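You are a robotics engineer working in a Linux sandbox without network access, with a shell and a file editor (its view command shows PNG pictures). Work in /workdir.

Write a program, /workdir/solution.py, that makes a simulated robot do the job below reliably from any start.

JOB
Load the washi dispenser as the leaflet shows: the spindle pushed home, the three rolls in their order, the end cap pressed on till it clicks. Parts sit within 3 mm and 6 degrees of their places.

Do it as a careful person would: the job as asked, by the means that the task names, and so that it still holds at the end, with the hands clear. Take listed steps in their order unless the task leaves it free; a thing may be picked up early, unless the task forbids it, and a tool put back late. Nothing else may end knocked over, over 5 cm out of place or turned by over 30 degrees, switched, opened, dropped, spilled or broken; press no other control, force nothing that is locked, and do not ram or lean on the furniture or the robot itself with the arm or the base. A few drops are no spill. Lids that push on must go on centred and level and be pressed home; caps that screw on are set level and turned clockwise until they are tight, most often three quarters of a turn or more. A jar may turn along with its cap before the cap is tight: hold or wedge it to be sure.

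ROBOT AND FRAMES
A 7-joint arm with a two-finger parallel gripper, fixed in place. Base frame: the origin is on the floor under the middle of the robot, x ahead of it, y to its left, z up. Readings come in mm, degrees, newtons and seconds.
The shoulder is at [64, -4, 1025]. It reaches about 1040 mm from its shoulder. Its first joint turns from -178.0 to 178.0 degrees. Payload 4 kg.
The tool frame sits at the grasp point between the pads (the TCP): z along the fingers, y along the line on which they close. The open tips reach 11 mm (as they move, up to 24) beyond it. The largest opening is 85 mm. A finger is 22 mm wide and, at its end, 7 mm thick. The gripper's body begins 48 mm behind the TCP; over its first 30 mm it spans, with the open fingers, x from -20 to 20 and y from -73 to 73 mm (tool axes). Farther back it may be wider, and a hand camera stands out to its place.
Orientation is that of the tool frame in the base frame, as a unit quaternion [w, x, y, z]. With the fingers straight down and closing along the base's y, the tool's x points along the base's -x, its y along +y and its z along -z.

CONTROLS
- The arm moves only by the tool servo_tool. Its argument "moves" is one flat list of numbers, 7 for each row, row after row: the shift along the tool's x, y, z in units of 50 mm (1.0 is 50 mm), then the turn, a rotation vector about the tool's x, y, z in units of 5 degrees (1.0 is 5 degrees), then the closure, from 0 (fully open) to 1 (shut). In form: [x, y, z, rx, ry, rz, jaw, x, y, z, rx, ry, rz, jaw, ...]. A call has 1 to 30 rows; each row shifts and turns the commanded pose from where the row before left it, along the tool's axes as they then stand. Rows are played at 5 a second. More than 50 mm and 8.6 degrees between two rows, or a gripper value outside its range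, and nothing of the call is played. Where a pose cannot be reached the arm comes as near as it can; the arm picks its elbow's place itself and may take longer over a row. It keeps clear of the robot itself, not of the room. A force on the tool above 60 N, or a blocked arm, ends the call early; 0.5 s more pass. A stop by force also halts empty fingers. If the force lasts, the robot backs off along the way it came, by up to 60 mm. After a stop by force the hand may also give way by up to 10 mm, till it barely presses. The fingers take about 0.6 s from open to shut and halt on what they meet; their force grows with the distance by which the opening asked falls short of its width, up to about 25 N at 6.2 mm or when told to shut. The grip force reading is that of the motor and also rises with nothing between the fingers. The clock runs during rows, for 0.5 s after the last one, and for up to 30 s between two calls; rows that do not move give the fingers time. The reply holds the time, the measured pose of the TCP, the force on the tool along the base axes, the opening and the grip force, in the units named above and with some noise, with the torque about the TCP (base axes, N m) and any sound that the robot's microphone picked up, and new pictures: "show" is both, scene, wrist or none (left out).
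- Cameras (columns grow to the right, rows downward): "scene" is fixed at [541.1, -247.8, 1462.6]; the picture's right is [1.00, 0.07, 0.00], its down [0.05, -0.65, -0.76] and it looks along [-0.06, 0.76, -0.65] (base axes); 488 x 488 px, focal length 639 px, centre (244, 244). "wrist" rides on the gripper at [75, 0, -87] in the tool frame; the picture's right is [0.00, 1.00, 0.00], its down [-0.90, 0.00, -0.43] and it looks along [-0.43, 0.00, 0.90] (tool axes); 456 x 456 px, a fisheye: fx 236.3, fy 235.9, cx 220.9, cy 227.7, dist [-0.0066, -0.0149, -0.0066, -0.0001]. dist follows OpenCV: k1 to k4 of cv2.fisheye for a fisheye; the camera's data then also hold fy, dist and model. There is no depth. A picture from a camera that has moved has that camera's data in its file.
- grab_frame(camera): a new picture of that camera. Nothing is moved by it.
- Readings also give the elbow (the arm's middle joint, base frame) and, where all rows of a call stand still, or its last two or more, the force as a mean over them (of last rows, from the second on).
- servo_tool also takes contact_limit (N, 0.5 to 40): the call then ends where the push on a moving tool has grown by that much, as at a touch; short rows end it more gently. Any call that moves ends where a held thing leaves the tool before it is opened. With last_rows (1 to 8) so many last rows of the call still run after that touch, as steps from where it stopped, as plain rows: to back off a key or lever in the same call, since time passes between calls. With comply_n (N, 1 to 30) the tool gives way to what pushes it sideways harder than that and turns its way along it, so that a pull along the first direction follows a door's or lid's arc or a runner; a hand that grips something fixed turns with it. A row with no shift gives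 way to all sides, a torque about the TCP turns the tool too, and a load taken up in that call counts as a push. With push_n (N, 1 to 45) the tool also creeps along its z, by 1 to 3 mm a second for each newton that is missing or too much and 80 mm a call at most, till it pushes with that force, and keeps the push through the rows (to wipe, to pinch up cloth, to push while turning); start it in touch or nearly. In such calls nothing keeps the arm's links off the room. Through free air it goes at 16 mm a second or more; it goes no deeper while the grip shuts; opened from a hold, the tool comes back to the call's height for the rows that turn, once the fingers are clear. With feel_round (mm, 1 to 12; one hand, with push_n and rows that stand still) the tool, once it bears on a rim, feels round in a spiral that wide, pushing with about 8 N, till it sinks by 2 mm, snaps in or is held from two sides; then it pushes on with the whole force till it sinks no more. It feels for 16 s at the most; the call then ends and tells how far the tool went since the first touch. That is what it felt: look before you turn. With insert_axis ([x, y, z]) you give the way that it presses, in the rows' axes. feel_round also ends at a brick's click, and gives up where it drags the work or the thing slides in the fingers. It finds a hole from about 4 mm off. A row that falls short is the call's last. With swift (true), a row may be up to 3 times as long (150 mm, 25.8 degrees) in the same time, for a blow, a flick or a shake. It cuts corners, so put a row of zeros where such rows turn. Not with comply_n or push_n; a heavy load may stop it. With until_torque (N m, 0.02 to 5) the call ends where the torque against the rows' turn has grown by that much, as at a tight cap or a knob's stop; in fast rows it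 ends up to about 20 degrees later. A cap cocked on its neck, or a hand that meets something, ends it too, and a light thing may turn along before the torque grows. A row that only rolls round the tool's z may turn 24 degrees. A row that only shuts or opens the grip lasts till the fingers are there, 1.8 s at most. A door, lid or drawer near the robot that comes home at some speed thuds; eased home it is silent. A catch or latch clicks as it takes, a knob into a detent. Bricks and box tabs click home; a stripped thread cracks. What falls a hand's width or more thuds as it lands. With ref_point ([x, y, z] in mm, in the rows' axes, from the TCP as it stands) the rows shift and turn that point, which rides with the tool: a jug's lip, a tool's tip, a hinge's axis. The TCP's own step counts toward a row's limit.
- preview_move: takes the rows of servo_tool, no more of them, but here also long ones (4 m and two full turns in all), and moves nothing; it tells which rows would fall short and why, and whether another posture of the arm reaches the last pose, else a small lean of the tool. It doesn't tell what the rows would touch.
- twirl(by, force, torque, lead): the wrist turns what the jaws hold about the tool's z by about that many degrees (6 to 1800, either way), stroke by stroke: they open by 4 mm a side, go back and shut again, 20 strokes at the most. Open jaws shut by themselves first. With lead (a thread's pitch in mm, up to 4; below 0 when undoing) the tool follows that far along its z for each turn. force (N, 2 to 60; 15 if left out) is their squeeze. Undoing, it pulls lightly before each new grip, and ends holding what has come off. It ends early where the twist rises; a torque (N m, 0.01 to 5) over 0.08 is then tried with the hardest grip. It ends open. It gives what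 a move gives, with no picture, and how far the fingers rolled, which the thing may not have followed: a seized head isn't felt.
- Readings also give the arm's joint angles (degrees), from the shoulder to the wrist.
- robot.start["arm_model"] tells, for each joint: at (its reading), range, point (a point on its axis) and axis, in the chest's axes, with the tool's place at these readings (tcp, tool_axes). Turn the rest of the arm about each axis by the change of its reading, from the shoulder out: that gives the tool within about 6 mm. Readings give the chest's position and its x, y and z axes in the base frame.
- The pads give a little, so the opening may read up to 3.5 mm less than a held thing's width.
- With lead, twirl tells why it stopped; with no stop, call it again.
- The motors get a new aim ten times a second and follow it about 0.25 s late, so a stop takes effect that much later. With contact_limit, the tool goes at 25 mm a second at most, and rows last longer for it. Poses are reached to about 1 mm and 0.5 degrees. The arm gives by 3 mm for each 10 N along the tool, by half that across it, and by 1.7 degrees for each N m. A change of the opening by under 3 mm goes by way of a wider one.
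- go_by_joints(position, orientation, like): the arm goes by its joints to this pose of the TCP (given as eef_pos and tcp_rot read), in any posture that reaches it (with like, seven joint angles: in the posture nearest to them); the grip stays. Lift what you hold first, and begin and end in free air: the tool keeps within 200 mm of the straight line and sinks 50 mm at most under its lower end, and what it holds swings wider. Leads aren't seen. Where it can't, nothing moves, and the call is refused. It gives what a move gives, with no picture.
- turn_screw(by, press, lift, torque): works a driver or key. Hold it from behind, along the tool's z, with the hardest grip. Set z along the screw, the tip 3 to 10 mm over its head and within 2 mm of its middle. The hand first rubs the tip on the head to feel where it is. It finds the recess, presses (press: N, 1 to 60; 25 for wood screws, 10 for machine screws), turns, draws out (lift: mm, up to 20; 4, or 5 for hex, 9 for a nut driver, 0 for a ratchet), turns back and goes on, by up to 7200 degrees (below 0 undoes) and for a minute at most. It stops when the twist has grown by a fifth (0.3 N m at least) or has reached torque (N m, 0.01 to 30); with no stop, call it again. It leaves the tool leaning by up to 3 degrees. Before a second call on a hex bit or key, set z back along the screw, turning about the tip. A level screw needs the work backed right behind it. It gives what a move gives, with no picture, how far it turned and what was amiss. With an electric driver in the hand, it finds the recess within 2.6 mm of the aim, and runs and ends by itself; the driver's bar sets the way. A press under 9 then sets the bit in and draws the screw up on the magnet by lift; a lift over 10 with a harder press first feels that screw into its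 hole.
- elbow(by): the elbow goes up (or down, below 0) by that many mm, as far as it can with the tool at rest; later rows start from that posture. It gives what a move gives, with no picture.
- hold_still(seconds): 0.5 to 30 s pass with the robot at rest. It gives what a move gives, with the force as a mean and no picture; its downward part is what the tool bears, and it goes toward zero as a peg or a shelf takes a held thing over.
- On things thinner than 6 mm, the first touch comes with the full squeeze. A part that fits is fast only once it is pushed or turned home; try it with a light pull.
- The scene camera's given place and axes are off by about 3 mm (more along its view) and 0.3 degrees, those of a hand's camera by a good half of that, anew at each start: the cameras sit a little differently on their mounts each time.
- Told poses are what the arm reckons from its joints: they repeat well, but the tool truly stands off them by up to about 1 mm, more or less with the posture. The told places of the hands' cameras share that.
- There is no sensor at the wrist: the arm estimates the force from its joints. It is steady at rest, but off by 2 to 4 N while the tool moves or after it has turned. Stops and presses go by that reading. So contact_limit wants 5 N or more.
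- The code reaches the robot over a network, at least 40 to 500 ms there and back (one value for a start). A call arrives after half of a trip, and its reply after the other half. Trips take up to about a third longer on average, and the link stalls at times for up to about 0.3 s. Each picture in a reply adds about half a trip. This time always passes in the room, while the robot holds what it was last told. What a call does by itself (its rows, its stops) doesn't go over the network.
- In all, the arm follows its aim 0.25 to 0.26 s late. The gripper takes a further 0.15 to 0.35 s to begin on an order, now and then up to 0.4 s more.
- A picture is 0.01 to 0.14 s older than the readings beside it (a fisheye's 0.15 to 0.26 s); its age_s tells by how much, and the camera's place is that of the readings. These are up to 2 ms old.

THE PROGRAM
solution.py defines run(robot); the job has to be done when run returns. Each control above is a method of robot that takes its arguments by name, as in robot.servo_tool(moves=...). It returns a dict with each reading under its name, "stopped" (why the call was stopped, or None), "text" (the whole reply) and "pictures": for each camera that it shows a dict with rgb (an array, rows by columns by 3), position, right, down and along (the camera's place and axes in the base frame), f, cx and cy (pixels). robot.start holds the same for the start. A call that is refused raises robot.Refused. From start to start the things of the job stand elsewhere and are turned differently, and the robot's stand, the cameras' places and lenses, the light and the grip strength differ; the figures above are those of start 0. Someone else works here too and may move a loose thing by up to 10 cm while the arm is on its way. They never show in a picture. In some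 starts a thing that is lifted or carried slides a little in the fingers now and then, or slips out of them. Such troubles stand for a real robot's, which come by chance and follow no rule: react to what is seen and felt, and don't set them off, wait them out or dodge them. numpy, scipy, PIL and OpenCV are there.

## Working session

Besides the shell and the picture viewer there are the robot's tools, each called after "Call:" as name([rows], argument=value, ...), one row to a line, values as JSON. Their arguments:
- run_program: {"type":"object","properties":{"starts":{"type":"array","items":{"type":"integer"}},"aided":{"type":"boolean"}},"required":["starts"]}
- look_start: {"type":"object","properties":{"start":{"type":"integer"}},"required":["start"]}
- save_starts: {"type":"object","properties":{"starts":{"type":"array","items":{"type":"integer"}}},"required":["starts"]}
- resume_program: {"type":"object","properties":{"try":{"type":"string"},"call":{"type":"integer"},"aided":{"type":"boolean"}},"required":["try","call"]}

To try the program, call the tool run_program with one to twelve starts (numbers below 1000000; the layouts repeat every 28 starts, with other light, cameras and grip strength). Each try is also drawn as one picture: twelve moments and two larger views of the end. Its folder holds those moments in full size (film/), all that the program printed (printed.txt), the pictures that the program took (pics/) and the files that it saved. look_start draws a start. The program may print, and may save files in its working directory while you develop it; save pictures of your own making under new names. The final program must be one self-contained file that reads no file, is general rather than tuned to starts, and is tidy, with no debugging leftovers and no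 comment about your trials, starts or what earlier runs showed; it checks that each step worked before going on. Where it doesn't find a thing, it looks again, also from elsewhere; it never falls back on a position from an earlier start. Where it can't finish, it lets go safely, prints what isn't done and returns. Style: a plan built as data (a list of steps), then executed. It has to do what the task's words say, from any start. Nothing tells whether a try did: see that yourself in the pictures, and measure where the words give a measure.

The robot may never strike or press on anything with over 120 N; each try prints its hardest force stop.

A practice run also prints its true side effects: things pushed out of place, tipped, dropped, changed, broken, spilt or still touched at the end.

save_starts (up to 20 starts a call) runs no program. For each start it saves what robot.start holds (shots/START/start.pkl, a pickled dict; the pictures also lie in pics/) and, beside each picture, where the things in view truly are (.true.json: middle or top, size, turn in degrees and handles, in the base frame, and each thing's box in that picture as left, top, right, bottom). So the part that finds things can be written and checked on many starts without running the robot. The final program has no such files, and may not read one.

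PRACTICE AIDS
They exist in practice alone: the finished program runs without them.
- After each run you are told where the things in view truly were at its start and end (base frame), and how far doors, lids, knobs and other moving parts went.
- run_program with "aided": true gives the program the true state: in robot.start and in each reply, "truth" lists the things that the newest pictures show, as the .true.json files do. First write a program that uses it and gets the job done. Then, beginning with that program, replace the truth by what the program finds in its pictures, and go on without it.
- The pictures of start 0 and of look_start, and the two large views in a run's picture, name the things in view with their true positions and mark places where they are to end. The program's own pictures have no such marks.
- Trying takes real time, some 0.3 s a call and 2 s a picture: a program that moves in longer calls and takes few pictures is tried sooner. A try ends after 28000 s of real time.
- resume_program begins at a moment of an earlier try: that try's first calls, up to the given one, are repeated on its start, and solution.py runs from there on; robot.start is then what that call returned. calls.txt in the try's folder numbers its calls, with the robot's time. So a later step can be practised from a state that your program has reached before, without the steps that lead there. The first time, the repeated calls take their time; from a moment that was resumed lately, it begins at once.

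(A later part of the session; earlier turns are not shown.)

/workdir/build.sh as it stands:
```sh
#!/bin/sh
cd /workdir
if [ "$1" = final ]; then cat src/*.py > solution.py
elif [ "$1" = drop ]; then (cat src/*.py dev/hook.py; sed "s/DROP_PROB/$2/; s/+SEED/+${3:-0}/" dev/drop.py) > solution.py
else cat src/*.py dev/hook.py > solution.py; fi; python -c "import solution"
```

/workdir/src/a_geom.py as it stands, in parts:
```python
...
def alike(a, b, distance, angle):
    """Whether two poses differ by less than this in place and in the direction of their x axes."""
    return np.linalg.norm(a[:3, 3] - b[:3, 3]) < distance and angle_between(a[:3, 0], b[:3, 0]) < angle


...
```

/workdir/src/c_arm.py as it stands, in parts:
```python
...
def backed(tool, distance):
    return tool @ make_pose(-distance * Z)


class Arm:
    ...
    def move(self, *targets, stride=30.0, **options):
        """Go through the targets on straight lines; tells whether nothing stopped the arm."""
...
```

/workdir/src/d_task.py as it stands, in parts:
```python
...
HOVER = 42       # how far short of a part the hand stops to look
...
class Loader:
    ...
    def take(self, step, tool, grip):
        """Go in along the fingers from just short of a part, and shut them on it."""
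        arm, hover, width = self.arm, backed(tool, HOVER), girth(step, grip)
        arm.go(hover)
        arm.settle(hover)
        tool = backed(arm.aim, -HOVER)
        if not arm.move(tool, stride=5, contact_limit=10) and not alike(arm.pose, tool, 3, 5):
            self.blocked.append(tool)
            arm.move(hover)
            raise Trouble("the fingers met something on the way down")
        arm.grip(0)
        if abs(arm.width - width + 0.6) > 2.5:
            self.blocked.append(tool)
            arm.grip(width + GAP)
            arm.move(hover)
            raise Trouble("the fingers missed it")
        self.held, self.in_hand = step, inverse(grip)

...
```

```bash
cd /workdir; cat src/b_vision.py; cat dev/hook.py
```

```text
# ---------------------------------------------------------------- pictures

HUES = {"pink": (0.42, 0.12), "green": (-0.26, -0.19), "purple": (0.19, 0.36), "wood": (0.19, -0.31)}
EDGE_BINS = 8
MAP_CELL = 4.0
PICTURE = 456  # side of the hand camera's picture, in pixels


def sample(image, pixels):
    """The image's values at pixels of any array shape, interpolated."""
    where = pixels.reshape(-1, pixels.shape[-2], 2).astype(np.float32)
    values = cv2.remap(image, where, None, cv2.INTER_LINEAR, borderMode=cv2.BORDER_REPLICATE)
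    return values.reshape(pixels.shape[:-1] + image.shape[2:])


class View:
    """A picture of the hand camera, with the pose and the opening of the hand that took it."""

    def __init__(self, picture, tool, width, camera_shift=np.zeros(3)):
        self.rgb = picture["rgb"].astype(np.float32)
        self.tool, self.hand = tool, hand_shape(width)
        self.covers = [(self.hand, tool)]  # what rides with the camera and hides the room
        self.edge_cache = {}
        axes = Rotation.from_matrix(np.column_stack([picture[k] for k in ("right", "down", "along")]))
        self.axes = axes.as_matrix()
        self.eye = picture["position"] + tool[:3, :3] @ camera_shift
        self.focal = np.array([picture["f"], picture["fy"]])
        self.centre = np.array([picture["cx"], picture["cy"]])
        self.lens = np.append(np.array(picture["dist"])[::-1], 1)

    def project(self, points):
        q = (points - self.eye) @ self.axes
        radius = np.hypot(q[:, 0], q[:, 1]) + 1e-9
        angle = np.arctan2(radius, q[:, 2])
        return self.centre + self.focal * q[:, :2] * (angle * np.polyval(self.lens, angle ** 2) / radius)[:, None]

    def on_plane(self, pixels, height):
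        """Where the rays of these pixels meet a level plane; far away if they don't."""
        q = (pixels - self.centre) / self.focal
        radius = np.hypot(q[:, 0], q[:, 1]) + 1e-9
        angle = radius
        for _ in range(4):
            angle = radius / np.polyval(self.lens, np.minimum(angle, 1.2) ** 2)
        rays = np.column_stack([q * (np.sin(angle) / radius)[:, None], np.cos(angle)]) @ self.axes.T
        return self.eye + rays * ((height - self.eye[2]) / np.minimum(rays[:, 2], -1e-3))[:, None]

    def shows(self, points, others=()):
        """Which points lie in the picture, hidden neither by the hand nor by others (shape, pose)."""
        pixels = self.project(points)
        seen = (np.linalg.norm(pixels - self.centre, axis=1) < 225) & (np.abs(pixels - 227.5) < 220).all(1)
        for shape, pose in [*self.covers, *others]:
            back = inverse(pose)
            seen &= ~shape.hides(carry(back, points), carry(back, self.eye))
        return seen

    def outline(self, shape, pose, others=()):
        """A shape's visible edge points (own frame), their pixels and normals, and the share in view."""
        points, directions = shape.outline(carry(inverse(pose), self.eye))
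        seen = self.shows(carry(pose, points), others)
        points, directions = points[seen], directions[seen]
        pixels = self.project(carry(pose, points))
        along = unit(self.project(carry(pose, points + 0.1 * directions)) - pixels)
        return points, pixels, along[:, ::-1] * (-1, 1), seen.mean()

    def patches(self, shape, pose, others=()):
        """Each colour of a shape that is in view, with the pixels that should have it."""
        for colour, points in shape.patches.items():
            points = carry(pose, points[~shape.hides(points, carry(inverse(pose), self.eye))])
            points = points[self.shows(points, others)]
            if len(points):
                yield colour, self.project(points)

    @cached_property
    def grey(self):
        """The colour of the table: that of the even, pale areas that fill most of the picture."""
        smooth = cv2.GaussianBlur(self.rgb, (0, 0), 1.5)[30:300:3, 60:400:3].reshape(-1, 3) + 4
        hue = np.log(smooth[:, [0, 2]] / smooth[:, [1]])
        pale = smooth[(np.abs(hue) < 0.22).all(1) & (smooth.mean(1) > 45) & (smooth.max(1) < 250)]
        return np.median(pale / pale.mean(1, keepdims=True), axis=0) * np.percentile(pale.mean(1), 35)

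    @cached_property
    def channels(self):
        """Brightness and two opponent colours, in units of the table's brightness."""
        r, g, b = np.moveaxis(self.rgb / self.grey.astype(np.float32), 2, 0)
        return np.dstack([(r + g + b) / 3, r - g, b - (r + g) / 2])

    @cached_property
    def colours(self):
        """For each colour, how surely each pixel has it (0 to 1)."""
        logs = np.log((cv2.GaussianBlur(self.rgb, (0, 0), 0.8) + 6) / (self.grey + 6)).astype(np.float32)
        hue, light = logs[..., [0, 2]] - logs[..., [1]], logs.mean(2)
        strength = np.linalg.norm(hue, axis=2) + 1e-6
        pale = np.clip((0.3 - strength) / 0.1, 0, 1)
        around = cv2.medianBlur(np.clip(light * 80 + 160, 0, 255).astype(np.uint8), 101) / np.float32(80) - 2
        rough = np.hypot(*np.gradient(cv2.GaussianBlur(light, (0, 0), 1.5)))
        maps = {"pale": pale * np.clip((light + 1.0) / 0.4, 0, 1),
                "white": pale * np.clip((light - around) / 0.3, 0, 1),
                "plain": pale * np.clip(1.5 - rough / 0.02, 0, 1)}
        for name, wanted in HUES.items():
            likeness = np.clip((hue @ unit(np.array(wanted)) / strength - 0.84) / 0.09, 0, 1)
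            maps[name] = (likeness * np.clip((strength - 0.1) / 0.1, 0, 1)).astype(np.float32)
        return maps

    def edge_image(self, shading):
        return self.channels * np.float32([shading, 1, 1])

    def edge_maps(self, shading):
        """For each direction, how clear an edge across it is near each pixel (0 to 1)."""
        if shading in self.edge_cache:
            return self.edge_cache[shading]
        image = cv2.GaussianBlur(self.edge_image(shading), (0, 0), 0.9)
        dy, dx = np.gradient(image, axis=(0, 1))
        whole = np.sqrt((dx ** 2 + dy ** 2).sum(2)) + 1e-6
        maps = []
        for angle in np.arange(EDGE_BINS) * np.pi / EDGE_BINS:
            across = np.linalg.norm(dx * np.cos(angle) + dy * np.sin(angle), axis=2)
            maps.append((across / whole) ** 6 * across ** 2 / (across ** 2 + 0.022 ** 2))
        return self.edge_cache.setdefault(shading, np.array(maps, np.float32))


# ---------------------------------------------------------------- fitting shapes to pictures

def nearest_edges(image, pixels, normals, reach):
    """How far along each normal the clearest edge within reach lies, and whether there is one."""
    pitch = 0.25
    steps = np.arange(-reach - 2.5, reach + 2.6, pitch)
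    across = pixels[:, None] + normals[:, None] * steps[:, None]
    along = (normals[:, ::-1] * (1, -1))[:, None]
    profile = np.mean([sample(image, across + k * along) for k in (-1.2, 0, 1.2)], axis=0)
    offsets = np.arange(-8, 9) * pitch
    kernel = offsets * np.exp(-0.5 * (offsets / 0.7) ** 2)
    slope = np.linalg.norm(cv2.filter2D(profile, -1, kernel[None] / (kernel @ offsets)), axis=2)
    left, middle, right = slope[:, :-2], slope[:, 1:-1], slope[:, 2:]
    steps = steps[1:-1]
    peaks = (middle > left) & (middle >= right) & (np.abs(steps) <= reach) & (middle > 0.012)
    best = np.where(peaks, np.sqrt(middle) * np.exp(-(steps / reach) ** 2), 0).argmax(1)
    a, b, c, found = (v[np.arange(len(best)), best] for v in (left, middle, right, peaks))
    return steps[best] + pitch * np.clip(0.5 * (a - c) / (a - 2 * b + c - 1e-9), -1, 1), found


def fit(shape, views, guess, spread, others=(), reach=5.0):
    """Move a guessed pose till the shape's edges lie on those of the pictures.

    spread says how far off the guess may be, along and about the shape's own axes. Returns the
    pose and its support: the share of its visible edges that the pictures show.
    """
    six = np.zeros(6)
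    prior = np.diag(1 / np.square(spread))
    images = [view.edge_image(shape.shading) for view in views]
    support = 0.0
    for band in np.append(np.geomspace(reach, 1.5, 6), [1.5, 1.5]):
        pose = guess @ nudge(six)
        slopes, misses, count = [], [], 0
        for view, image in zip(views, images):
            points, pixels, normals, _ = view.outline(shape, pose, others)
            if len(points) < 8:
                continue
            offsets, found = nearest_edges(image, pixels, normals, band)
            moved = [view.project(carry(guess @ nudge(six + 0.01 * e), points)) for e in np.eye(6)]
            slopes.append(np.column_stack([((m - pixels) * normals).sum(1) / 0.01 for m in moved])[found])
            misses.append(offsets[found])
            count += len(points)
        if not count:
            return pose, 0.0
        slopes, misses, step = np.vstack(slopes), np.concatenate(misses), np.zeros(6)
        for _ in range(4):
            weighted = slopes.T / (1 + ((misses - slopes @ step) / (0.35 * band)) ** 2)
            step = np.linalg.solve(weighted @ slopes + prior, weighted @ misses - prior @ six)
        six = six + step
        support = (np.abs(misses - slopes @ step) < 0.8).sum() / count
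    return guess @ nudge(six), support


def turned_to_its_hole(pose, view):
    """The cap's pose, turned round if need be, so that the hole lies on its inner face."""
    eye = carry(inverse(pose), view.eye)
    if abs(unit(eye)[0]) < 0.3:
        return pose
    middle, ring = (sample(view.channels[..., 0], view.project(carry(pose, circle(np.sign(eye[0]) * 7.3, r)[0]))).mean()
                    for r in (3.0, 10.0))
    return pose if (middle < 0.935 * ring) == (eye[0] < 0) else pose @ HALF_TURN


# ---------------------------------------------------------------- searching pictures

def rate(shape, view, pose, others=(), radius=0, least_share=0.5):
    """How well a pose matches a picture's edges and colours (None if it is out of view).

    The pose may be shifted by up to radius pixels; the best rating and its pose are returned.
    """
    _, pixels, normals, share = view.outline(shape, pose, others)
    if share < least_share:
        return None, pose
    shifts = grid(range(-radius, radius + 1), range(-radius, radius + 1), [0])[:, :2].astype(int)

    def spots(at):
        at = np.clip(np.rint(at).astype(int), radius, PICTURE - 1 - radius)
        return (at @ (1, PICTURE))[:, None] + shifts @ (1, PICTURE)

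    bins = np.rint(np.arctan2(normals[:, 1], normals[:, 0]) / np.pi * EDGE_BINS).astype(int) % EDGE_BINS
    rating = view.edge_maps(shape.shading).take(bins[:, None] * PICTURE ** 2 + spots(pixels)).mean(0)
    for colour, pixels in view.patches(shape, pose, others):
        rating = rating * np.sqrt(view.colours[colour].take(spots(pixels)).mean(0))
    best = rating.argmax()
    pixel = view.project(pose[None, :3, 3]) + shifts[best]
    return rating[best], make_pose(view.on_plane(pixel, pose[2, 3])[0], pose[:3, :3])


def rate_in_all(shape, views, pose, others=()):
    """The mean rating over the pictures that have the pose in view; a single one counts for less."""
    ratings = [r for r, _ in (rate(shape, view, pose, others, 1, 0.4) for view in views) if r is not None]
    return sum(ratings) / (len(ratings) + (0.15 if len(ratings) < len(views) else 0))


def fit_widely(shape, views, guess, spread, span, others=()):
    """Like fit, for a guess that may be off by up to span; colours that don't match halve the support."""
    steps = [step * np.arange(-(most // step), most // step + 1) for most, step in zip(span, (4, 4, 4, 10, 10, 10))]
    starts = [guess @ nudge(np.array(six, float)) for six in product(*steps)]
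    starts.sort(key=lambda start: -(rate(shape, views[-1], start, others, 2, 0.15)[0] or 0))

    def refined(start):
        pose, support = fit(shape, views, start, spread, others)
        return pose, support * (1 if colour_match(shape, views, pose, others) > 0.25 else 0.5)

    return refined(max(map(refined, [guess] + starts[:5]), key=lambda hit: hit[1])[0])


def colour_match(shape, views, pose, others=()):
    """The share of a shape's visible surface that has the right colour in the pictures."""
    shares = [sample(view.colours[colour], pixels).mean()
              for view in views for colour, pixels in view.patches(shape, pose, others)]
    return np.mean(shares) if shares else 0.0


def top_view(views, colour, height):
    """A map of a colour on a level plane, from all pictures together, and the place of each cell."""
    xs, ys = np.arange(100, 1000, MAP_CELL), np.arange(-350, 850, MAP_CELL)
    points = grid(xs, ys, [height])
    total, weight = np.zeros(len(points)), np.full(len(points), 1e-20)
    for view in views:
        distance = np.linalg.norm(points - view.eye, axis=1)
        near = np.flatnonzero(distance < 2.2 * (view.eye[2] - height))
        near = near[view.shows(points[near])]
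        columns, rows = np.rint(view.project(points[near])).astype(int).T
        total[near] += view.colours[colour][rows, columns] / distance[near] ** 4
        weight[near] += 1 / distance[near] ** 4
    return (total / weight).reshape(len(ys), len(xs)), points


def bare_map(views):
    """Which cells of the table's plane look bare, and the place of each cell."""
    image, cells = top_view(views, "plain", TABLE)
    return cv2.morphologyEx(np.uint8(image > 0.85), cv2.MORPH_OPEN, np.ones((4, 4))), cells


class Table:
    """The table top, from its front edge to the foot of the leaflets that lean on the wall."""

    def __init__(self, views):
        bare, cells = bare_map(views)
        _, labels = cv2.connectedComponents(bare, connectivity=4)
        areas = np.bincount(labels[labels > 0], minlength=2)
        points = cells[(areas > 0.3 * areas.max())[labels].ravel()]
        if len(points) < 1000:
            raise Trouble("the table is not to be seen")

        def front_edge(angle):
            """The clearest line across this direction that has a band of bare table behind it."""
            counts = np.histogram(points @ heading(angle), np.arange(200, 1100, 5))[0]
            rise = (counts[3:-40] - counts[:-43]) * np.convolve(counts, np.ones(40), "valid")[4:]
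            return rise.max(), angle, 205 + 5 * rise.argmax()

        _, angle, self.front = max(map(front_edge, np.arange(0, 90, 0.5)))
        self.inward, self.along = heading(angle), heading(angle + 90)
        self.back = self.front + TABLE_DEPTH
        self.end = np.percentile(self.bare_offsets(views, 120), 0.7)
        self.map_clutter(views)

    def bare_offsets(self, views, width):
        """How far along the table the bare cells lie, in a strip behind its front edge."""
        bare, cells = bare_map(views)
        depth = cells @ self.inward - self.front
        return cells[(bare.ravel() > 0) & (depth > 10) & (depth < width)] @ self.along

    def trace_end(self, views):
        """Follow the table on from where it was last seen, to the first break in it."""
        counts = np.histogram(self.end - self.bare_offsets(views, 190), np.arange(0, 120, 8))[0]
        self.end -= 8 * np.append(counts < 8, True).argmax()

    def map_clutter(self, views):
        """Note which spots of the table top are not bare."""
        image, points = top_view(views, "plain", TABLE)
        points = points[cv2.morphologyEx(np.uint8(image < 0.5), cv2.MORPH_OPEN, np.ones((2, 2))).ravel() > 0]
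        self.clutter = points[self.bears(points) & (points @ self.inward > self.front + 15)]

    def bears(self, points):
        depth = points @ self.inward
        return (depth > self.front) & (depth < self.back + 15) & (points @ self.along > self.end - 10)

    def clearance(self, points):
        """How far the points keep from the leaflets and the wall behind them."""
        return (self.back + np.minimum(0.27 * (points[:, 2] - TABLE), 75) - points @ self.inward).min()

    def middle(self, near, height):
        """The point over the table's middle line that is nearest to another."""
        return self.along * (near @ self.along) + self.inward * (0.6 * self.front + 0.4 * self.back) + Z * height


def lying(pose):
    """Whether a part's axis is far from level."""
    return abs(pose[2, 0]) > 0.35


def spots_of_colour(views, table, colour, height, size):
    """The spots of a colour and size on the table, the clearest first."""
    image, points = top_view(views, colour, height)
    spots = (cv2.GaussianBlur(image, (0, 0), size / MAP_CELL)
             - 0.8 * cv2.GaussianBlur(image, (0, 0), 2.2 * size / MAP_CELL))
    peaks = np.flatnonzero((spots > 0.03) & (spots == cv2.dilate(spots, np.ones((7, 7)))))
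    peaks = peaks[table.bears(points[peaks])]
    return points[peaks[np.argsort(-spots.take(peaks))]]


def search(shape, views, table, others=()):
    """The likeliest poses of a shape in the pictures, each with its rating, the best first."""
    colour, middle, size = shape.mark
    hints = []
    for spot in spots_of_colour(views, table, colour, TABLE + shape.lies[0][1] + middle[2], size)[:10]:
        view = min(views, key=lambda v: np.linalg.norm(v.project(spot[None]) - v.centre + (0, 50))
                   + 500 * ~v.shows(spot[None])[0])
        radius = int((7 + size / 3) * view.focal[0] / np.linalg.norm(spot - view.eye))
        for axis, height in shape.lies:
            pose = axis_pose(view.on_plane(view.project(spot[None]), TABLE + height + middle[2])[0], axis)
            hints.append(rate(shape, view, shifted(pose, -pose[:3, :3] @ middle), others, radius))
    hints = sorted((hint for hint in hints if hint[0]), key=lambda hint: -hint[0])
    tried, found = [], []
    for rating, pose in hints:
        if len(tried) == 6 or rating < 0.5 * hints[0][0]:
            break
        if not any(alike(pose, other, 7, 25) for other in tried):
            tried.append(pose)
            pose, _ = fit(shape, views, pose, (5, 5, 3, 0.01, 6 if lying(pose) else 0.5, 6), others)
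            found.append((rate_in_all(shape, views, pose, others), pose))
    return sorted(found, key=lambda hit: -hit[0])


# ======== dev hooks
import pickle, sys, time, traceback
np.set_printoptions(precision=1, suppress=True, linewidth=200)
_LOG=[];_TR={};_TXT=[];_L=[None]
NAMES={DISPENSER:'washi dispenser',SPINDLE:'wooden spindle',PINK:'pink washi roll',GREEN:'green washi roll',PURPLE:'purple washi roll',CAP:'end cap'}
def _say(*a): _TXT.append(('%5.1f '%_L[0].arm.reply['time_s'] if _L[0] else '')+' '.join(str(x) for x in a))
def _rel(sh):
    d=_TR.get('washi dispenser');t=_TR.get(NAMES[sh])
    if not d or not t: return None
    H=axis_pose(np.array(d['centre'])-25.7*heading(d['yaw'])+12.5*heading(d['yaw']+90)+Z*18,heading(d['yaw']))
    return carry(inverse(H),np.array(t['centre'],float))-X*18*(sh is SPINDLE)
_note=Arm.note
def _note2(s,r):
    _note(s,r)
    for t in r.get('truth') or []: _TR[t['name']]=t
    if r.get('stopped') or r.get('heard'): _say('   stop:',str(r.get('stopped'))[:70],r.get('heard',''),np.array(r['force']))
Arm.note=_note2
_look=Arm.look
def _look2(s):
    v=_look(s);f=sys._getframe(2);L=_L[0]
    _LOG.append(dict(tag=f.f_code.co_name,cam='wrist',pic=s.reply['pictures']['wrist'],p=s.pose[:3,3],R=s.pose[:3,:3],w=s.width,truth=dict(_TR),q=s.reply['joint angles'],shift=s.camera_shift,t=s.reply['time_s'],
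        held=L.held and L.held.shape.name,in_hand=L.in_hand,poses={k.name:p for k,p in L.poses.items()},n=len(L.loaded)))
    v.k=len(_LOG)-1
    return v
Arm.look=_look2
_fw=fit_widely
def fit_widely(shape,views,guess,*a,**k):
    p,s=_fw(shape,views,guess,*a,**k);who=sys._getframe(1).f_code.co_name
    if who=='look': _say('#%d inhand'%views[-1].k,shape.name,carry(inverse(views[0].tool),p[:3,3]),'pitch %.1f sup %.2f w %.1f'%(np.degrees(np.arcsin(p[:3,0]@views[0].tool[:3,2])),s,_L[0].arm.width))
    else: _say('#%d %s'%(views[-1].k,who),shape.name,len(views),p[:3,3],'yaw %.1f moved %.1f sup %.2f rate %.2f col %.2f'%(bearing(p[:3,0]),np.linalg.norm(p[:3,3]-guess[:3,3]),s,rate_in_all(shape,views,p,*a[2:3]),colour_match(shape,views,p,*a[2:3])))
    return p,s
_search=search
def search(shape,views,*a,**k):
    r=_search(shape,views,*a,**k);_say('#%d search'%views[-1].k,shape.name,' '.join('%.2f%s'%(x,p[:3,3].round().astype(int)) for x,p in r[:3]));return r
def _wrap(cls,name,post):
    f=getattr(cls,name)
    def g(s,*a,**k):
        r=f(s,*a,**k);post(s,r,*a);return r
    setattr(cls,name,g)

_wrap(Loader,'pick',lambda s,r,st:_say('PICKED',st.shape.name,'sense %+d'%np.sign(s.in_hand[0,0]),'tilt %.0f'%angle_between(s.arm.pose[:3,2],-Z),'pred',np.array(wrist_joints(s.arm.pose)).round(),'w',s.arm.width,'q',np.array(s.arm.reply['joint angles']).round()))
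_wrap(Loader,'slide',lambda s,r,seat,goal:_say('  slid to %.1f:'%goal,(inverse(seat)@s.arm.pose@s.in_hand)[:3,3]))
_wrap(Loader,'inspect',lambda s,r,st:_say('INSPECT',st.shape.name,r is not None and carry(inverse(s.poses[DISPENSER]),r[:3,3]),'true',_rel(st.shape),'q',np.array(s.arm.reply['joint angles']).round()))
_press=Loader.press
def _press2(s,seat):
    p=s.arm.pose[:3,3].copy();n=len(s.arm.sounds);_press(s,seat);_say('PRESS calls',len(s.arm.sounds)-n,'went',(s.arm.pose[:3,3]-p)@seat[:3,:3],s.clicked())
Loader.press=_press2
_wrap(Loader,'survey',lambda s,r:_say('table %.1f %.0f %.0f %.0f'%(bearing(s.table.inward),s.table.front,s.table.back,s.table.end),s.arm.camera_shift))
_wrap(Loader,'set_down',lambda s,r:_say('SETDOWN',s.arm.pose[:3,3],'tilt %.0f'%angle_between(s.arm.pose[:3,2],-Z),'q',np.array(s.arm.reply['joint angles']).round()))
_call=Arm.call
def _call2(s,c,**k):
    q=np.array(s.joints).round();a=s.aim;_call(s,c,**k)
    if 'moves' not in k: _say('POSTURE',list(k)[0],q,np.array(s.joints).round(),'off %.1f'%np.linalg.norm(a[:3,3]-s.pose[:3,3]),s.reply['stopped'],s.reply['text'][:160].replace('\n',' '))
Arm.call=_call2
_init=Loader.__init__
def _init2(s,r): _init(s,r);_L[0]=s
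Loader.__init__=_init2
_print=print
def print(*a): _print(*a);_say('PRINT',*a)
_run=run
def run(robot):
    _LOG.clear();_TR.clear();_TXT.clear();t=time.process_time()
    try: _run(robot)
    except Exception: _print('\n'.join(l[:150] for l in traceback.format_exc().split('\n')[-9:]))
    finally:
        _say('cpu %.0f'%(time.process_time()-t),[_rel(s.shape) for s in PLAN])
        pickle.dump(_LOG,open('log.pkl','wb'));open('dev.txt','w').write('\n'.join(_TXT)+'\n')
```

```bash
cd /workdir; python - <<'E'
p='src/d_task.py';s=open(p).read()
s=s.replace("""        tool = backed(arm.aim, -HOVER)
        if not arm.move(tool, stride=5, contact_limit=10) and not alike(arm.pose, tool, 3, 5):""","""        if not arm.move(backed(arm.aim, -HOVER), stride=5, contact_limit=10) and not alike(arm.pose, tool, 3, 5):""")
open(p,'w').write(s)
E
./build.sh
```

```text
(no output)
```

Call:
run_program(starts=[47,48,50,52,53,54])

```text
start 47: the program ran to its end; ended at 351 s after 181 calls; force stops 0; side effects: none; picture: runs/022_start47/film.png
truly, at the start (base frame, mm): washi dispenser middle [466.0, 418.0, 780.0], turned -58.0 degrees; wooden spindle middle [756.0, 269.0, 760.0], turned 65.0 degrees; pink washi roll middle [610.0, 380.0, 767.0], turned -141.0 degrees; green washi roll middle [590.0, 230.0, 767.0], turned 25.0 degrees; purple washi roll middle [567.0, 280.0, 767.0], turned 25.0 degrees; end cap middle [643.0, 336.0, 767.0], turned 38.0 degrees; purple bead middle [292.0, 566.0, 757.0], turned -45.0 degrees; knurled end knob middle [332.0, 606.0, 758.0], turned -135.0 degrees; gold spacer middle [259.0, 599.0, 754.0], turned -45.0 degrees; bead board middle [279.0, 619.0, 748.0], turned -45.0 degrees; green bead middle [299.0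, 639.0, 757.0], turned -45.0 degrees; heart bead middle [227.0, 631.0, 760.0], turned -45.0 degrees; leaflet middle [628.0, 556.0, 883.0], turned -49.0 degrees; roll rest middle [579.0, 256.0, 745.0], turned -65.0 degrees; gold spacer middle [266.0, 671.0, 754.0], turned -45.0 degrees; roll rest middle [626.0, 358.0, 745.0], turned -51.0 degrees
truly, at the end (base frame, mm): washi dispenser middle [393.0, 436.0, 780.0], turned -56.0 degrees; pink washi roll middle [394.0, 456.0, 797.0], turned -156.0 degrees; green washi roll middle [402.0, 444.0, 796.0], turned 52.0 degrees; purple washi roll middle [411.0, 432.0, 796.0], turned 43.0 degrees; end cap middle [420.0, 417.0, 796.0], turned 94.0 degrees; purple bead middle [292.0, 566.0, 757.0], turned -45.0 degrees; roll rest middle [578.0, 255.0, 745.0], turned -66.0 degrees; knurled end knob middle [332.0, 606.0, 758.0], turned -135.0 degrees; roll rest middle [627.0, 359.0, 745.0], turned -51.0 degrees; gold spacer middle [259.0, 599.0, 754.0], turned -45.0 degrees; leaflet middle [628.0, 556.0, 883.0], turned -49.0 degrees; bead board middle [279.0, 619.0, 748.0], turned -45.0 degrees; green bead middle [299.0, 639.0, 757.0], turned -45.0 degrees; heart bead middle [227.0, 631.0, 760.0], turned -45.0 degrees; spindle rest middle [762.0, 267.0, 745.0], turned -25.0 degrees
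The dispenser is loaded.

start 48: the program ran to its end; ended at 333 s after 191 calls; force stops 0; side effects: none; picture: runs/022_start48/film.png
truly, at the start (base frame, mm): washi dispenser middle [561.0, 324.0, 780.0], turned 170.0 degrees; wooden spindle middle [807.0, 176.0, 760.0], turned 64.0 degrees; pink washi roll middle [654.0, 225.0, 767.0], turned -130.0 degrees; green washi roll middle [573.0, 134.0, 767.0], turned 53.0 degrees; purple washi roll middle [529.0, 167.0, 767.0], turned 53.0 degrees; end cap middle [695.0, 189.0, 767.0], turned 50.0 degrees; roll rest middle [551.0, 152.0, 745.0], turned -37.0 degrees; roll rest middle [674.0, 207.0, 745.0], turned -40.0 degrees
truly, at the end (base frame, mm): washi dispenser middle [562.0, 323.0, 780.0], turned 171.0 degrees; wooden spindle middle [566.0, 310.0, 797.0], turned 74.0 degrees; pink washi roll middle [577.0, 308.0, 797.0], turned -69.0 degrees; green washi roll middle [562.0, 311.0, 796.0], turned 71.0 degrees; purple washi roll middle [547.0, 313.0, 796.0], turned 70.0 degrees; end cap middle [529.0, 316.0, 796.0], turned -14.0 degrees; roll rest middle [675.0, 208.0, 745.0], turned -40.0 degrees; roll rest middle [552.0, 152.0, 745.0], turned -36.0 degrees; leaflet middle [672.0, 451.0, 883.0], turned -46.0 degrees; spindle rest middle [813.0, 174.0, 745.0], turned -25.0 degrees; purple bead middle [327.0, 460.0, 757.0], turned -45.0 degrees; knurled end knob middle [367.0, 500.0, 758.0], turned -135.0 degrees; green bead middle [334.0, 533.0, 757.0], turned -45.0 degrees; bead board middle [315.0, 513.0, 748.0], turned -45.0 degrees
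The dispenser is loaded.

start 50: the program ran to its end; ended at 454 s after 217 calls; force stops 0; side effects: none; picture: runs/022_start50/film.png
truly, at the start (base frame, mm): washi dispenser middle [430.0, 505.0, 780.0], turned 120.0 degrees; wooden spindle middle [633.0, 232.0, 760.0], turned 38.0 degrees; pink washi roll middle [654.0, 320.0, 767.0], turned -122.0 degrees; green washi roll middle [508.0, 279.0, 767.0], turned 43.0 degrees; purple washi roll middle [471.0, 320.0, 767.0], turned 43.0 degrees; end cap middle [700.0, 290.0, 767.0], turned 58.0 degrees; roll rest middle [490.0, 301.0, 745.0], turned -47.0 degrees; purple bead middle [292.0, 566.0, 757.0], turned -45.0 degrees; knurled end knob middle [332.0, 606.0, 758.0], turned -135.0 degrees; gold spacer middle [260.0, 599.0, 754.0], turned -45.0 degrees; bead board middle [279.0, 619.0, 748.0], turned -45.0 degrees; green bead middle [299.0, 639.0, 757.0], turned -45.0 degrees; heart bead middle [227.0, 631.0, 760.0], turned -45.0 degrees; leaflet middle [659.0, 539.0, 883.0], turned -46.0 degrees; gold spacer middle [267.0, 671.0, 754.0], turned -45.0 degrees; spindle rest middle [637.0, 227.0, 745.0], turned -52.0 degrees
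truly, at the end (base frame, mm): washi dispenser middle [430.0, 505.0, 780.0], turned 120.0 degrees; wooden spindle middle [422.0, 493.0, 797.0], turned -26.0 degrees; pink washi roll middle [427.0, 484.0, 796.0], turned -144.0 degrees; green washi roll middle [420.0, 497.0, 796.0], turned -26.0 degrees; purple washi roll middle [412.0, 511.0, 795.0], turned -23.0 degrees; end cap middle [403.0, 525.0, 796.0], turned 21.0 degrees; roll rest middle [488.0, 299.0, 745.0], turned -47.0 degrees; purple bead middle [292.0, 566.0, 757.0], turned -45.0 degrees; knurled end knob middle [332.0, 606.0, 758.0], turned -135.0 degrees; gold spacer middle [260.0, 599.0, 754.0], turned -45.0 degrees; bead board middle [279.0, 619.0, 748.0], turned -45.0 degrees; green bead middle [299.0, 639.0, 757.0], turned -45.0 degrees; leaflet middle [659.0, 539.0, 883.0], turned -46.0 degrees; heart bead middle [227.0, 631.0, 760.0], turned -45.0 degrees; gold spacer middle [267.0, 671.0, 754.0], turned -45.0 degrees; roll rest middle [676.0, 304.0, 745.0], turned -32.0 degrees
green roll: it is 3.4 mm off its place
green roll: it is 2.6 mm off its place
The dispenser is loaded.

start 52: the program ran to its end; ended at 315 s after 178 calls; force stops 0; side effects: none; picture: runs/022_start52/film.png
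truly, at the start (base frame, mm): washi dispenser middle [513.0, 315.0, 780.0], turned -147.0 degrees; wooden spindle middle [765.0, 138.0, 760.0], turned 46.0 degrees; pink washi roll middle [663.0, 243.0, 767.0], turned -151.0 degrees; green washi roll middle [664.0, 52.0, 767.0], turned 41.0 degrees; purple washi roll middle [628.0, 93.0, 767.0], turned 41.0 degrees; end cap middle [688.0, 194.0, 767.0], turned 29.0 degrees; roll rest middle [647.0, 73.0, 745.0], turned -49.0 degrees; roll rest middle [675.0, 218.0, 745.0], turned -61.0 degrees; leaflet middle [688.0, 401.0, 883.0], turned -48.0 degrees; spindle rest middle [770.0, 134.0, 745.0], turned -44.0 degrees
truly, at the end (base frame, mm): washi dispenser middle [513.0, 315.0, 780.0], turned -147.0 degrees; wooden spindle middle [526.0, 309.0, 797.0], turned 103.0 degrees; pink washi roll middle [534.0, 314.0, 797.0], turned 15.0 degrees; green washi roll middle [521.0, 306.0, 796.0], turned 112.0 degrees; purple washi roll middle [508.0, 297.0, 795.0], turned 111.0 degrees; end cap middle [494.0, 288.0, 796.0], turned 103.0 degrees; roll rest middle [676.0, 219.0, 745.0], turned -61.0 degrees; leaflet middle [688.0, 401.0, 883.0], turned -48.0 degrees; roll rest middle [648.0, 74.0, 745.0], turned -49.0 degrees; purple bead middle [363.0, 425.0, 757.0], turned -45.0 degrees; knurled end knob middle [402.0, 465.0, 758.0], turned -135.0 degrees; spindle rest middle [770.0, 134.0, 745.0], turned -44.0 degrees; gold spacer middle [330.0, 458.0, 754.0], turned -45.0 degrees; bead board middle [350.0, 477.0, 748.0], turned -45.0 degrees; green bead middle [370.0, 497.0, 757.0], turned -45.0 degrees; heart bead middle [298.0, 490.0, 760.0], turned -45.0 degrees
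The dispenser is loaded.

start 53: the program ran to its end; ended at 306 s after 178 calls; force stops 0; side effects: none; picture: runs/022_start53/film.png
truly, at the start (base frame, mm): washi dispenser middle [483.0, 359.0, 780.0], turned -118.0 degrees; wooden spindle middle [671.0, 129.0, 760.0], turned 55.0 degrees; pink washi roll middle [679.0, 295.0, 767.0], turned -140.0 degrees; green washi roll middle [604.0, 234.0, 767.0], turned 81.0 degrees; purple washi roll middle [550.0, 243.0, 767.0], turned 81.0 degrees; end cap middle [713.0, 251.0, 767.0], turned 39.0 degrees; roll rest middle [577.0, 240.0, 745.0], turned -9.0 degrees; purple bead middle [327.0, 531.0, 757.0], turned -45.0 degrees; leaflet middle [705.0, 440.0, 883.0], turned -45.0 degrees
truly, at the end (base frame, mm): washi dispenser middle [483.0, 359.0, 780.0], turned -118.0 degrees; pink washi roll middle [502.0, 368.0, 797.0], turned 98.0 degrees; green washi roll middle [495.0, 355.0, 796.0], turned 110.0 degrees; purple washi roll middle [488.0, 342.0, 795.0], turned 125.0 degrees; end cap middle [480.0, 326.0, 796.0], turned 58.0 degrees; purple bead middle [327.0, 531.0, 757.0], turned -45.0 degrees; roll rest middle [577.0, 238.0, 745.0], turned -9.0 degrees; knurled end knob middle [367.0, 571.0, 758.0], turned -135.0 degrees; gold spacer middle [295.0, 564.0, 754.0], turned -45.0 degrees; bead board middle [315.0, 583.0, 748.0], turned -45.0 degrees; green bead middle [334.0, 603.0, 757.0], turned -45.0 degrees; leaflet middle [705.0, 440.0, 883.0], turned -45.0 degrees; heart bead middle [262.0, 596.0, 760.0], turned -45.0 degrees; roll rest middle [696.0, 273.0, 745.0], turned -50.0 degrees; gold spacer middle [302.0, 636.0, 754.0], turned -45.0 degrees; spindle rest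 middle [677.0, 126.0, 745.0], turned -35.0 degrees
The dispenser is loaded.

start 54: the program ran to its end; ended at 307 s after 178 calls; force stops 0; side effects: none; picture: runs/022_start54/film.png
truly, at the start (base frame, mm): washi dispenser middle [494.0, 419.0, 780.0], turned -131.0 degrees; wooden spindle middle [706.0, 88.0, 760.0], turned 9.0 degrees; pink washi roll middle [633.0, 340.0, 767.0], turned -159.0 degrees; green washi roll middle [620.0, 154.0, 767.0], turned 53.0 degrees; purple washi roll middle [576.0, 187.0, 767.0], turned 53.0 degrees; end cap middle [651.0, 288.0, 767.0], turned 20.0 degrees; purple bead middle [292.0, 496.0, 757.0], turned -45.0 degrees; gold spacer middle [260.0, 528.0, 754.0], turned -45.0 degrees; knurled end knob middle [332.0, 535.0, 758.0], turned -135.0 degrees; heart bead middle [227.0, 561.0, 760.0], turned -45.0 degrees; bead board middle [279.0, 548.0, 748.0], turned -45.0 degrees; green bead middle [299.0, 568.0, 757.0], turned -45.0 degrees; gold spacer middle [267.0, 600.0, 754.0], turned -45.0 degrees; leaflet middle [647.0, 493.0, 883.0], turned -45.0 degrees; marble pen holder middle [184.0, 665.0, 762.0], turned -45.0 degrees
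truly, at the end (base frame, mm): washi dispenser middle [494.0, 419.0, 780.0], turned -131.0 degrees; pink washi roll middle [515.0, 424.0, 797.0], turned -33.0 degrees; green washi roll middle [505.0, 413.0, 796.0], turned 131.0 degrees; purple washi roll middle [495.0, 402.0, 796.0], turned 130.0 degrees; end cap middle [483.0, 388.0, 796.0], turned 134.0 degrees; purple bead middle [292.0, 496.0, 757.0], turned -45.0 degrees; knurled end knob middle [332.0, 535.0, 758.0], turned -135.0 degrees; green bead middle [299.0, 568.0, 757.0], turned -45.0 degrees; gold spacer middle [260.0, 528.0, 754.0], turned -45.0 degrees; leaflet middle [647.0, 493.0, 883.0], turned -45.0 degrees; bead board middle [279.0, 548.0, 748.0], turned -45.0 degrees; heart bead middle [227.0, 561.0, 760.0], turned -45.0 degrees; gold spacer middle [267.0, 600.0, 754.0], turned -45.0 degrees; roll rest middle [642.0, 314.0, 745.0], turned -69.0 degrees; roll rest middle [600.0, 172.0, 745.0], turned -38.0 degrees; marble pen holder middle [184.0, 665.0, 762.0], turned -45.0 degrees
The dispenser is loaded.
```

```bash
cd /workdir; cat runs/022_start50/dev.txt | cut -c1-170 | sed -n 30,140p
```

```text
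107.3 INSPECT spindle [ 1.6  0.1 -0. ] true None q [ 87.  51.  51.  74. -39.  72. -97.]
115.0 #14 measure pink roll 1 [654.1 319.2 766.7] yaw 148.7 moved 1.8 sup 0.69 rate 0.61 col 0.86
115.0 #14 measure pink roll 1 [654.1 319.2 767.3] yaw 148.5 moved 2.2 sup 0.64 rate 0.61 col 0.86
120.7 #15 measure pink roll 1 [654.1 319.  766.9] yaw 148.5 moved 0.3 sup 0.78 rate 0.71 col 0.92
132.7 PICKED pink roll sense -1 tilt 1 pred [  1.  70. -62.] w 37.2 q [ 43.  65.  41.  49. -36.  76. -44.]
139.2 #16 inhand pink roll [7.  0.6 9.6] pitch -0.9 sup 0.95 w 37.2
139.2 #16 dispenser_stays dispenser 1 [432.3 475.1 797.4] yaw 120.2 moved 0.6 sup 0.88 rate 0.66 col 0.84
145.8 #17 inhand pink roll [7.  0.6 9.5] pitch -1.4 sup 0.94 w 37.2
145.8 #17 dispenser_stays dispenser 1 [432.  475.5 797.8] yaw 120.0 moved 0.8 sup 0.73 rate 0.63 col 0.92
155.9   slid to 50.5: [50.4  0.3  0.3]
157.3 #18 dispenser_stays dispenser 1 [432.1 475.6 797.8] yaw 120.2 moved 0.5 sup 0.74 rate 0.64 col 0.96
159.9   slid to 41.5: [41.3  0.1  1.4]
161.3 #19 dispenser_stays dispenser 1 [432.1 475.2 798. ] yaw 120.3 moved 0.5 sup 0.71 rate 0.62 col 0.96
169.8   slid to 8.2: [7.9 0.3 1.5]
176.7 #20 measure dispenser 1 [432.7 475.  797.2] yaw 120.1 moved 0.5 sup 0.89 rate 0.61 col 0.80
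180.5 #21 measure dispenser 2 [432.9 475.2 797.5] yaw 120.3 moved 0.4 sup 0.82 rate 0.61 col 0.81
180.5 #21 inspect pink roll 2 [427.6 483.  796.9] yaw 119.8 moved 1.4 sup 0.95 rate 0.79 col 0.97
180.5 INSPECT pink roll [ 9.4  0.6 -0.7] true None q [ 87.  51.  51.  74. -39.  72. -97.]
186.7 #22 measure green roll 1 [508.1 279.3 764.2] yaw 132.2 moved 3.9 sup 0.72 rate 0.56 col 0.79
186.7 #22 measure green roll 1 [508.1 279.2 764. ] yaw 132.1 moved 4.0 sup 0.73 rate 0.56 col 0.79
192.6 #23 measure green roll 1 [508.3 278.5 766.6] yaw 132.5 moved 2.6 sup 0.80 rate 0.66 col 0.87
202.4 PICKED green roll sense -1 tilt 2 pred [  2.  48. -84.] w 37.6 q [ 59.  49.  44.  90. -37.  56. -52.]
207.6 #24 inhand green roll [5.9 0.8 8. ] pitch -1.3 sup 0.96 w 37.2
207.6 #24 dispenser_stays dispenser 1 [432.5 475.2 797.3] yaw 120.3 moved 0.5 sup 0.88 rate 0.66 col 0.84
214.5 #25 inhand green roll [5.8 0.4 8. ] pitch -1.5 sup 0.85 w 37.2
214.5 #25 dispenser_stays dispenser 1 [432.2 475.4 797.8] yaw 120.0 moved 0.8 sup 0.73 rate 0.65 col 0.94
222.5   slid to 50.5: [50.7 -0.7  1.8]
223.9 #26 dispenser_stays dispenser 1 [432.2 475.5 797.8] yaw 120.3 moved 0.3 sup 0.76 rate 0.64 col 0.96
226.6   slid to 41.5: [41.2 -0.1  0.8]
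227.9 #27 dispenser_stays dispenser 1 [432.3 475.5 798.2] yaw 120.5 moved 0.6 sup 0.71 rate 0.63 col 0.97
233.2   slid to 23.4: [23.3  0.2  1.5]
239.9 #28 measure dispenser 1 [432.5 475.2 797.3] yaw 120.3 moved 0.4 sup 0.90 rate 0.60 col 0.80
243.9 #29 measure dispenser 2 [432.8 475.2 797.6] yaw 120.4 moved 0.4 sup 0.80 rate 0.61 col 0.82
243.9 #29 inspect green roll 2 [419.  498.3 795.9] yaw 120.9 moved 3.6 sup 0.68 rate 0.61 col 0.56
243.9 INSPECT green roll [26.8  0.2 -2.1] true None q [ 87.  51.  50.  74. -39.  72. -97.]
243.9 PRINT green roll: it is 3.4 mm off its place
248.6 #30 measure dispenser 1 [432.4 475.1 797.3] yaw 120.1 moved 0.5 sup 0.85 rate 0.62 col 0.80
252.5 #31 measure dispenser 2 [432.6 475.2 797.6] yaw 120.2 moved 0.4 sup 0.80 rate 0.62 col 0.82
252.5 #31 inspect green roll 2 [418.9 498.4 795.6] yaw 120.6 moved 3.7 sup 0.71 rate 0.64 col 0.55
252.5 INSPECT green roll [26.9  0.1 -2.4] true None q [ 87.  51.  50.  74. -38.  72. -97.]
268.3   slid to 23.4: [25.4  0.8 -0.8]
275.3 #32 measure dispenser 1 [432.3 474.8 797.3] yaw 120.4 moved 0.6 sup 0.85 rate 0.60 col 0.80
279.3 #33 measure dispenser 2 [432.4 474.9 797.6] yaw 120.4 moved 0.4 sup 0.80 rate 0.61 col 0.82
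279.3 #33 inspect green roll 2 [418.8 497.1 796.3] yaw 121.1 moved 2.7 sup 0.73 rate 0.66 col 0.57
279.3 INSPECT green roll [26.   0.6 -1.6] true None q [ 86.  50.  50.  74. -38.  72. -97.]
279.3 PRINT green roll: it is 2.6 mm off its place
283.9 #34 measure dispenser 1 [432.3 474.8 797.1] yaw 120.4 moved 0.5 sup 0.87 rate 0.61 col 0.80
287.8 #35 measure dispenser 2 [432.5 474.8 797.5] yaw 120.5 moved 0.4 sup 0.82 rate 0.61 col 0.82
287.8 #35 inspect green roll 2 [419.  496.9 796.5] yaw 121.5 moved 2.6 sup 0.66 rate 0.65 col 0.56
287.8 INSPECT green roll [25.9  0.5 -1.4] true None q [ 87.  50.  50.  75. -38.  71. -97.]
302.7   slid to 23.4: [24.3  0.3 -0. ]
309.4 #36 measure dispenser 1 [432.3 474.7 797.3] yaw 120.5 moved 0.3 sup 0.86 rate 0.62 col 0.81
313.4 #37 measure dispenser 2 [432.5 474.9 797.6] yaw 120.5 moved 0.4 sup 0.82 rate 0.62 col 0.82
313.4 #37 inspect green roll 2 [419.2 496.9 795.2] yaw 121.5 moved 2.8 sup 0.73 rate 0.62 col 0.55
313.4 INSPECT green roll [25.7  0.2 -2.7] true None q [ 86.  50.  49.  74. -38.  72. -97.]
319.5 #38 measure purple roll 1 [470.3 319.  765. ] yaw 131.8 moved 2.5 sup 0.71 rate 0.61 col 0.80
319.5 #38 measure purple roll 1 [470.2 319.1 763.9] yaw 131.7 moved 3.5 sup 0.79 rate 0.61 col 0.80
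325.4 #39 measure purple roll 1 [470.1 318.8 766.2] yaw 132.0 moved 1.2 sup 0.80 rate 0.71 col 0.89
337.9 PICKED purple roll sense -1 tilt 2 pred [  2.  48. -90.] w 37.6 q [ 66.  49.  45.  91. -38.  56. -58.]
342.7 #40 inhand purple roll [ 6.7  0.7 11. ] pitch -1.0 sup 0.94 w 37.6
342.7 #40 dispenser_stays dispenser 1 [432.4 474.8 797.1] yaw 120.5 moved 0.6 sup 0.87 rate 0.66 col 0.84
349.4 #41 inhand purple roll [7.1 0.7 9.7] pitch -1.7 sup 0.83 w 37.6
349.4 #41 dispenser_stays dispenser 1 [431.9 475.2 797.7] yaw 120.3 moved 0.7 sup 0.74 rate 0.67 col 0.92
358.8    stop: stopped in row 6: the force on the tool changed by as much as was aske  [-0.5  0.7 -1.5]
361.4   slid to 50.5: [51.1  0.1  0.3]
362.7 #42 dispenser_stays dispenser 1 [432.1 475.3 798. ] yaw 120.4 moved 0.6 sup 0.77 rate 0.64 col 0.95
365.8   slid to 41.5: [41.1  0.6 -0. ]
367.2 #43 dispenser_stays dispenser 1 [432.2 475.3 797.9] yaw 120.7 moved 0.6 sup 0.74 rate 0.66 col 0.98
370.3   slid to 38.8: [38.8  0.5  0.1]
377.0 #44 measure dispenser 1 [432.4 474.6 797.3] yaw 120.5 moved 0.7 sup 0.88 rate 0.59 col 0.80
381.0 #45 measure dispenser 2 [432.5 474.8 797.7] yaw 120.5 moved 0.5 sup 0.78 rate 0.62 col 0.82
381.0 #45 inspect purple roll 2 [411.8 509.  796.3] yaw 119.9 moved 1.3 sup 0.70 rate 0.62 col 0.59
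381.0 INSPECT purple roll [40.   0.5 -1.9] true None q [ 86.  50.  48.  75. -38.  71. -95.]
389.1 #46 measure end cap 1 [701.  287.6 769.8] yaw -31.1 moved 3.9 sup 0.79 rate 0.62 col 1.00
393.0 #47 measure end cap 1 [700.7 287.8 768.2] yaw -31.4 moved 1.6 sup 0.87 rate 0.63 col 1.00
404.9 PICKED end cap sense +1 tilt 4 pred [  2.  72. -54.] w 37.6 q [ 33.  67.  36.  41. -37.  77. -41.]
413.1 #48 inhand end cap [-7.2  0.1 12.6] pitch 6.1 sup 0.88 w 37.6
413.1 #48 dispenser_stays dispenser 1 [432.3 475.6 797.7] yaw 120.7 moved 0.9 sup 0.87 rate 0.49 col 0.70
419.7 #49 inhand end cap [-7.2  0.2 12.4] pitch 6.0 sup 0.90 w 37.6
419.7 #49 dispenser_stays dispenser 1 [433.  475.5 797.6] yaw 120.6 moved 0.8 sup 0.93 rate 0.00 col 0.58
428.0   slid to 58.5: [58.9  0.1 -0.4]
429.3 #50 dispenser_stays dispenser 1 [432.7 475.3 797.4] yaw 120.5 moved 0.4 sup 0.87 rate 0.00 col 0.83
432.7   slid to 55.0: [58.5 -0.   0.5]
437.7    stop: None snap [-4.1  8.2  4. ]
438.9 PRESS calls 5 went [-0.9 -0.2 -1.6] True
440.9    stop: stopped in row 4: the force on the tool changed by as much as was aske  [-0.3  1.1 -1.2]
440.9   slid to 52.0: [57.5 -0.  -0.6]
447.9 #51 measure dispenser 1 [432.  475.9 797.6] yaw 120.7 moved 0.7 sup 0.88 rate 0.57 col 0.73
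451.8 #52 measure dispenser 2 [432.  476.  797.7] yaw 120.8 moved 0.2 sup 0.86 rate 0.58 col 0.76
451.8 #52 inspect end cap 2 [402.6 525.8 796.1] yaw 120.5 moved 1.8 sup 0.79 rate 0.67 col 1.00
451.8 INSPECT end cap [57.7 -0.2 -2.4] true None q [54. 38.  4. 85. -3. 57. 71.]
454.2 PRINT The dispenser is loaded.
454.2 cpu 54 [None, None, None, None, None]
```

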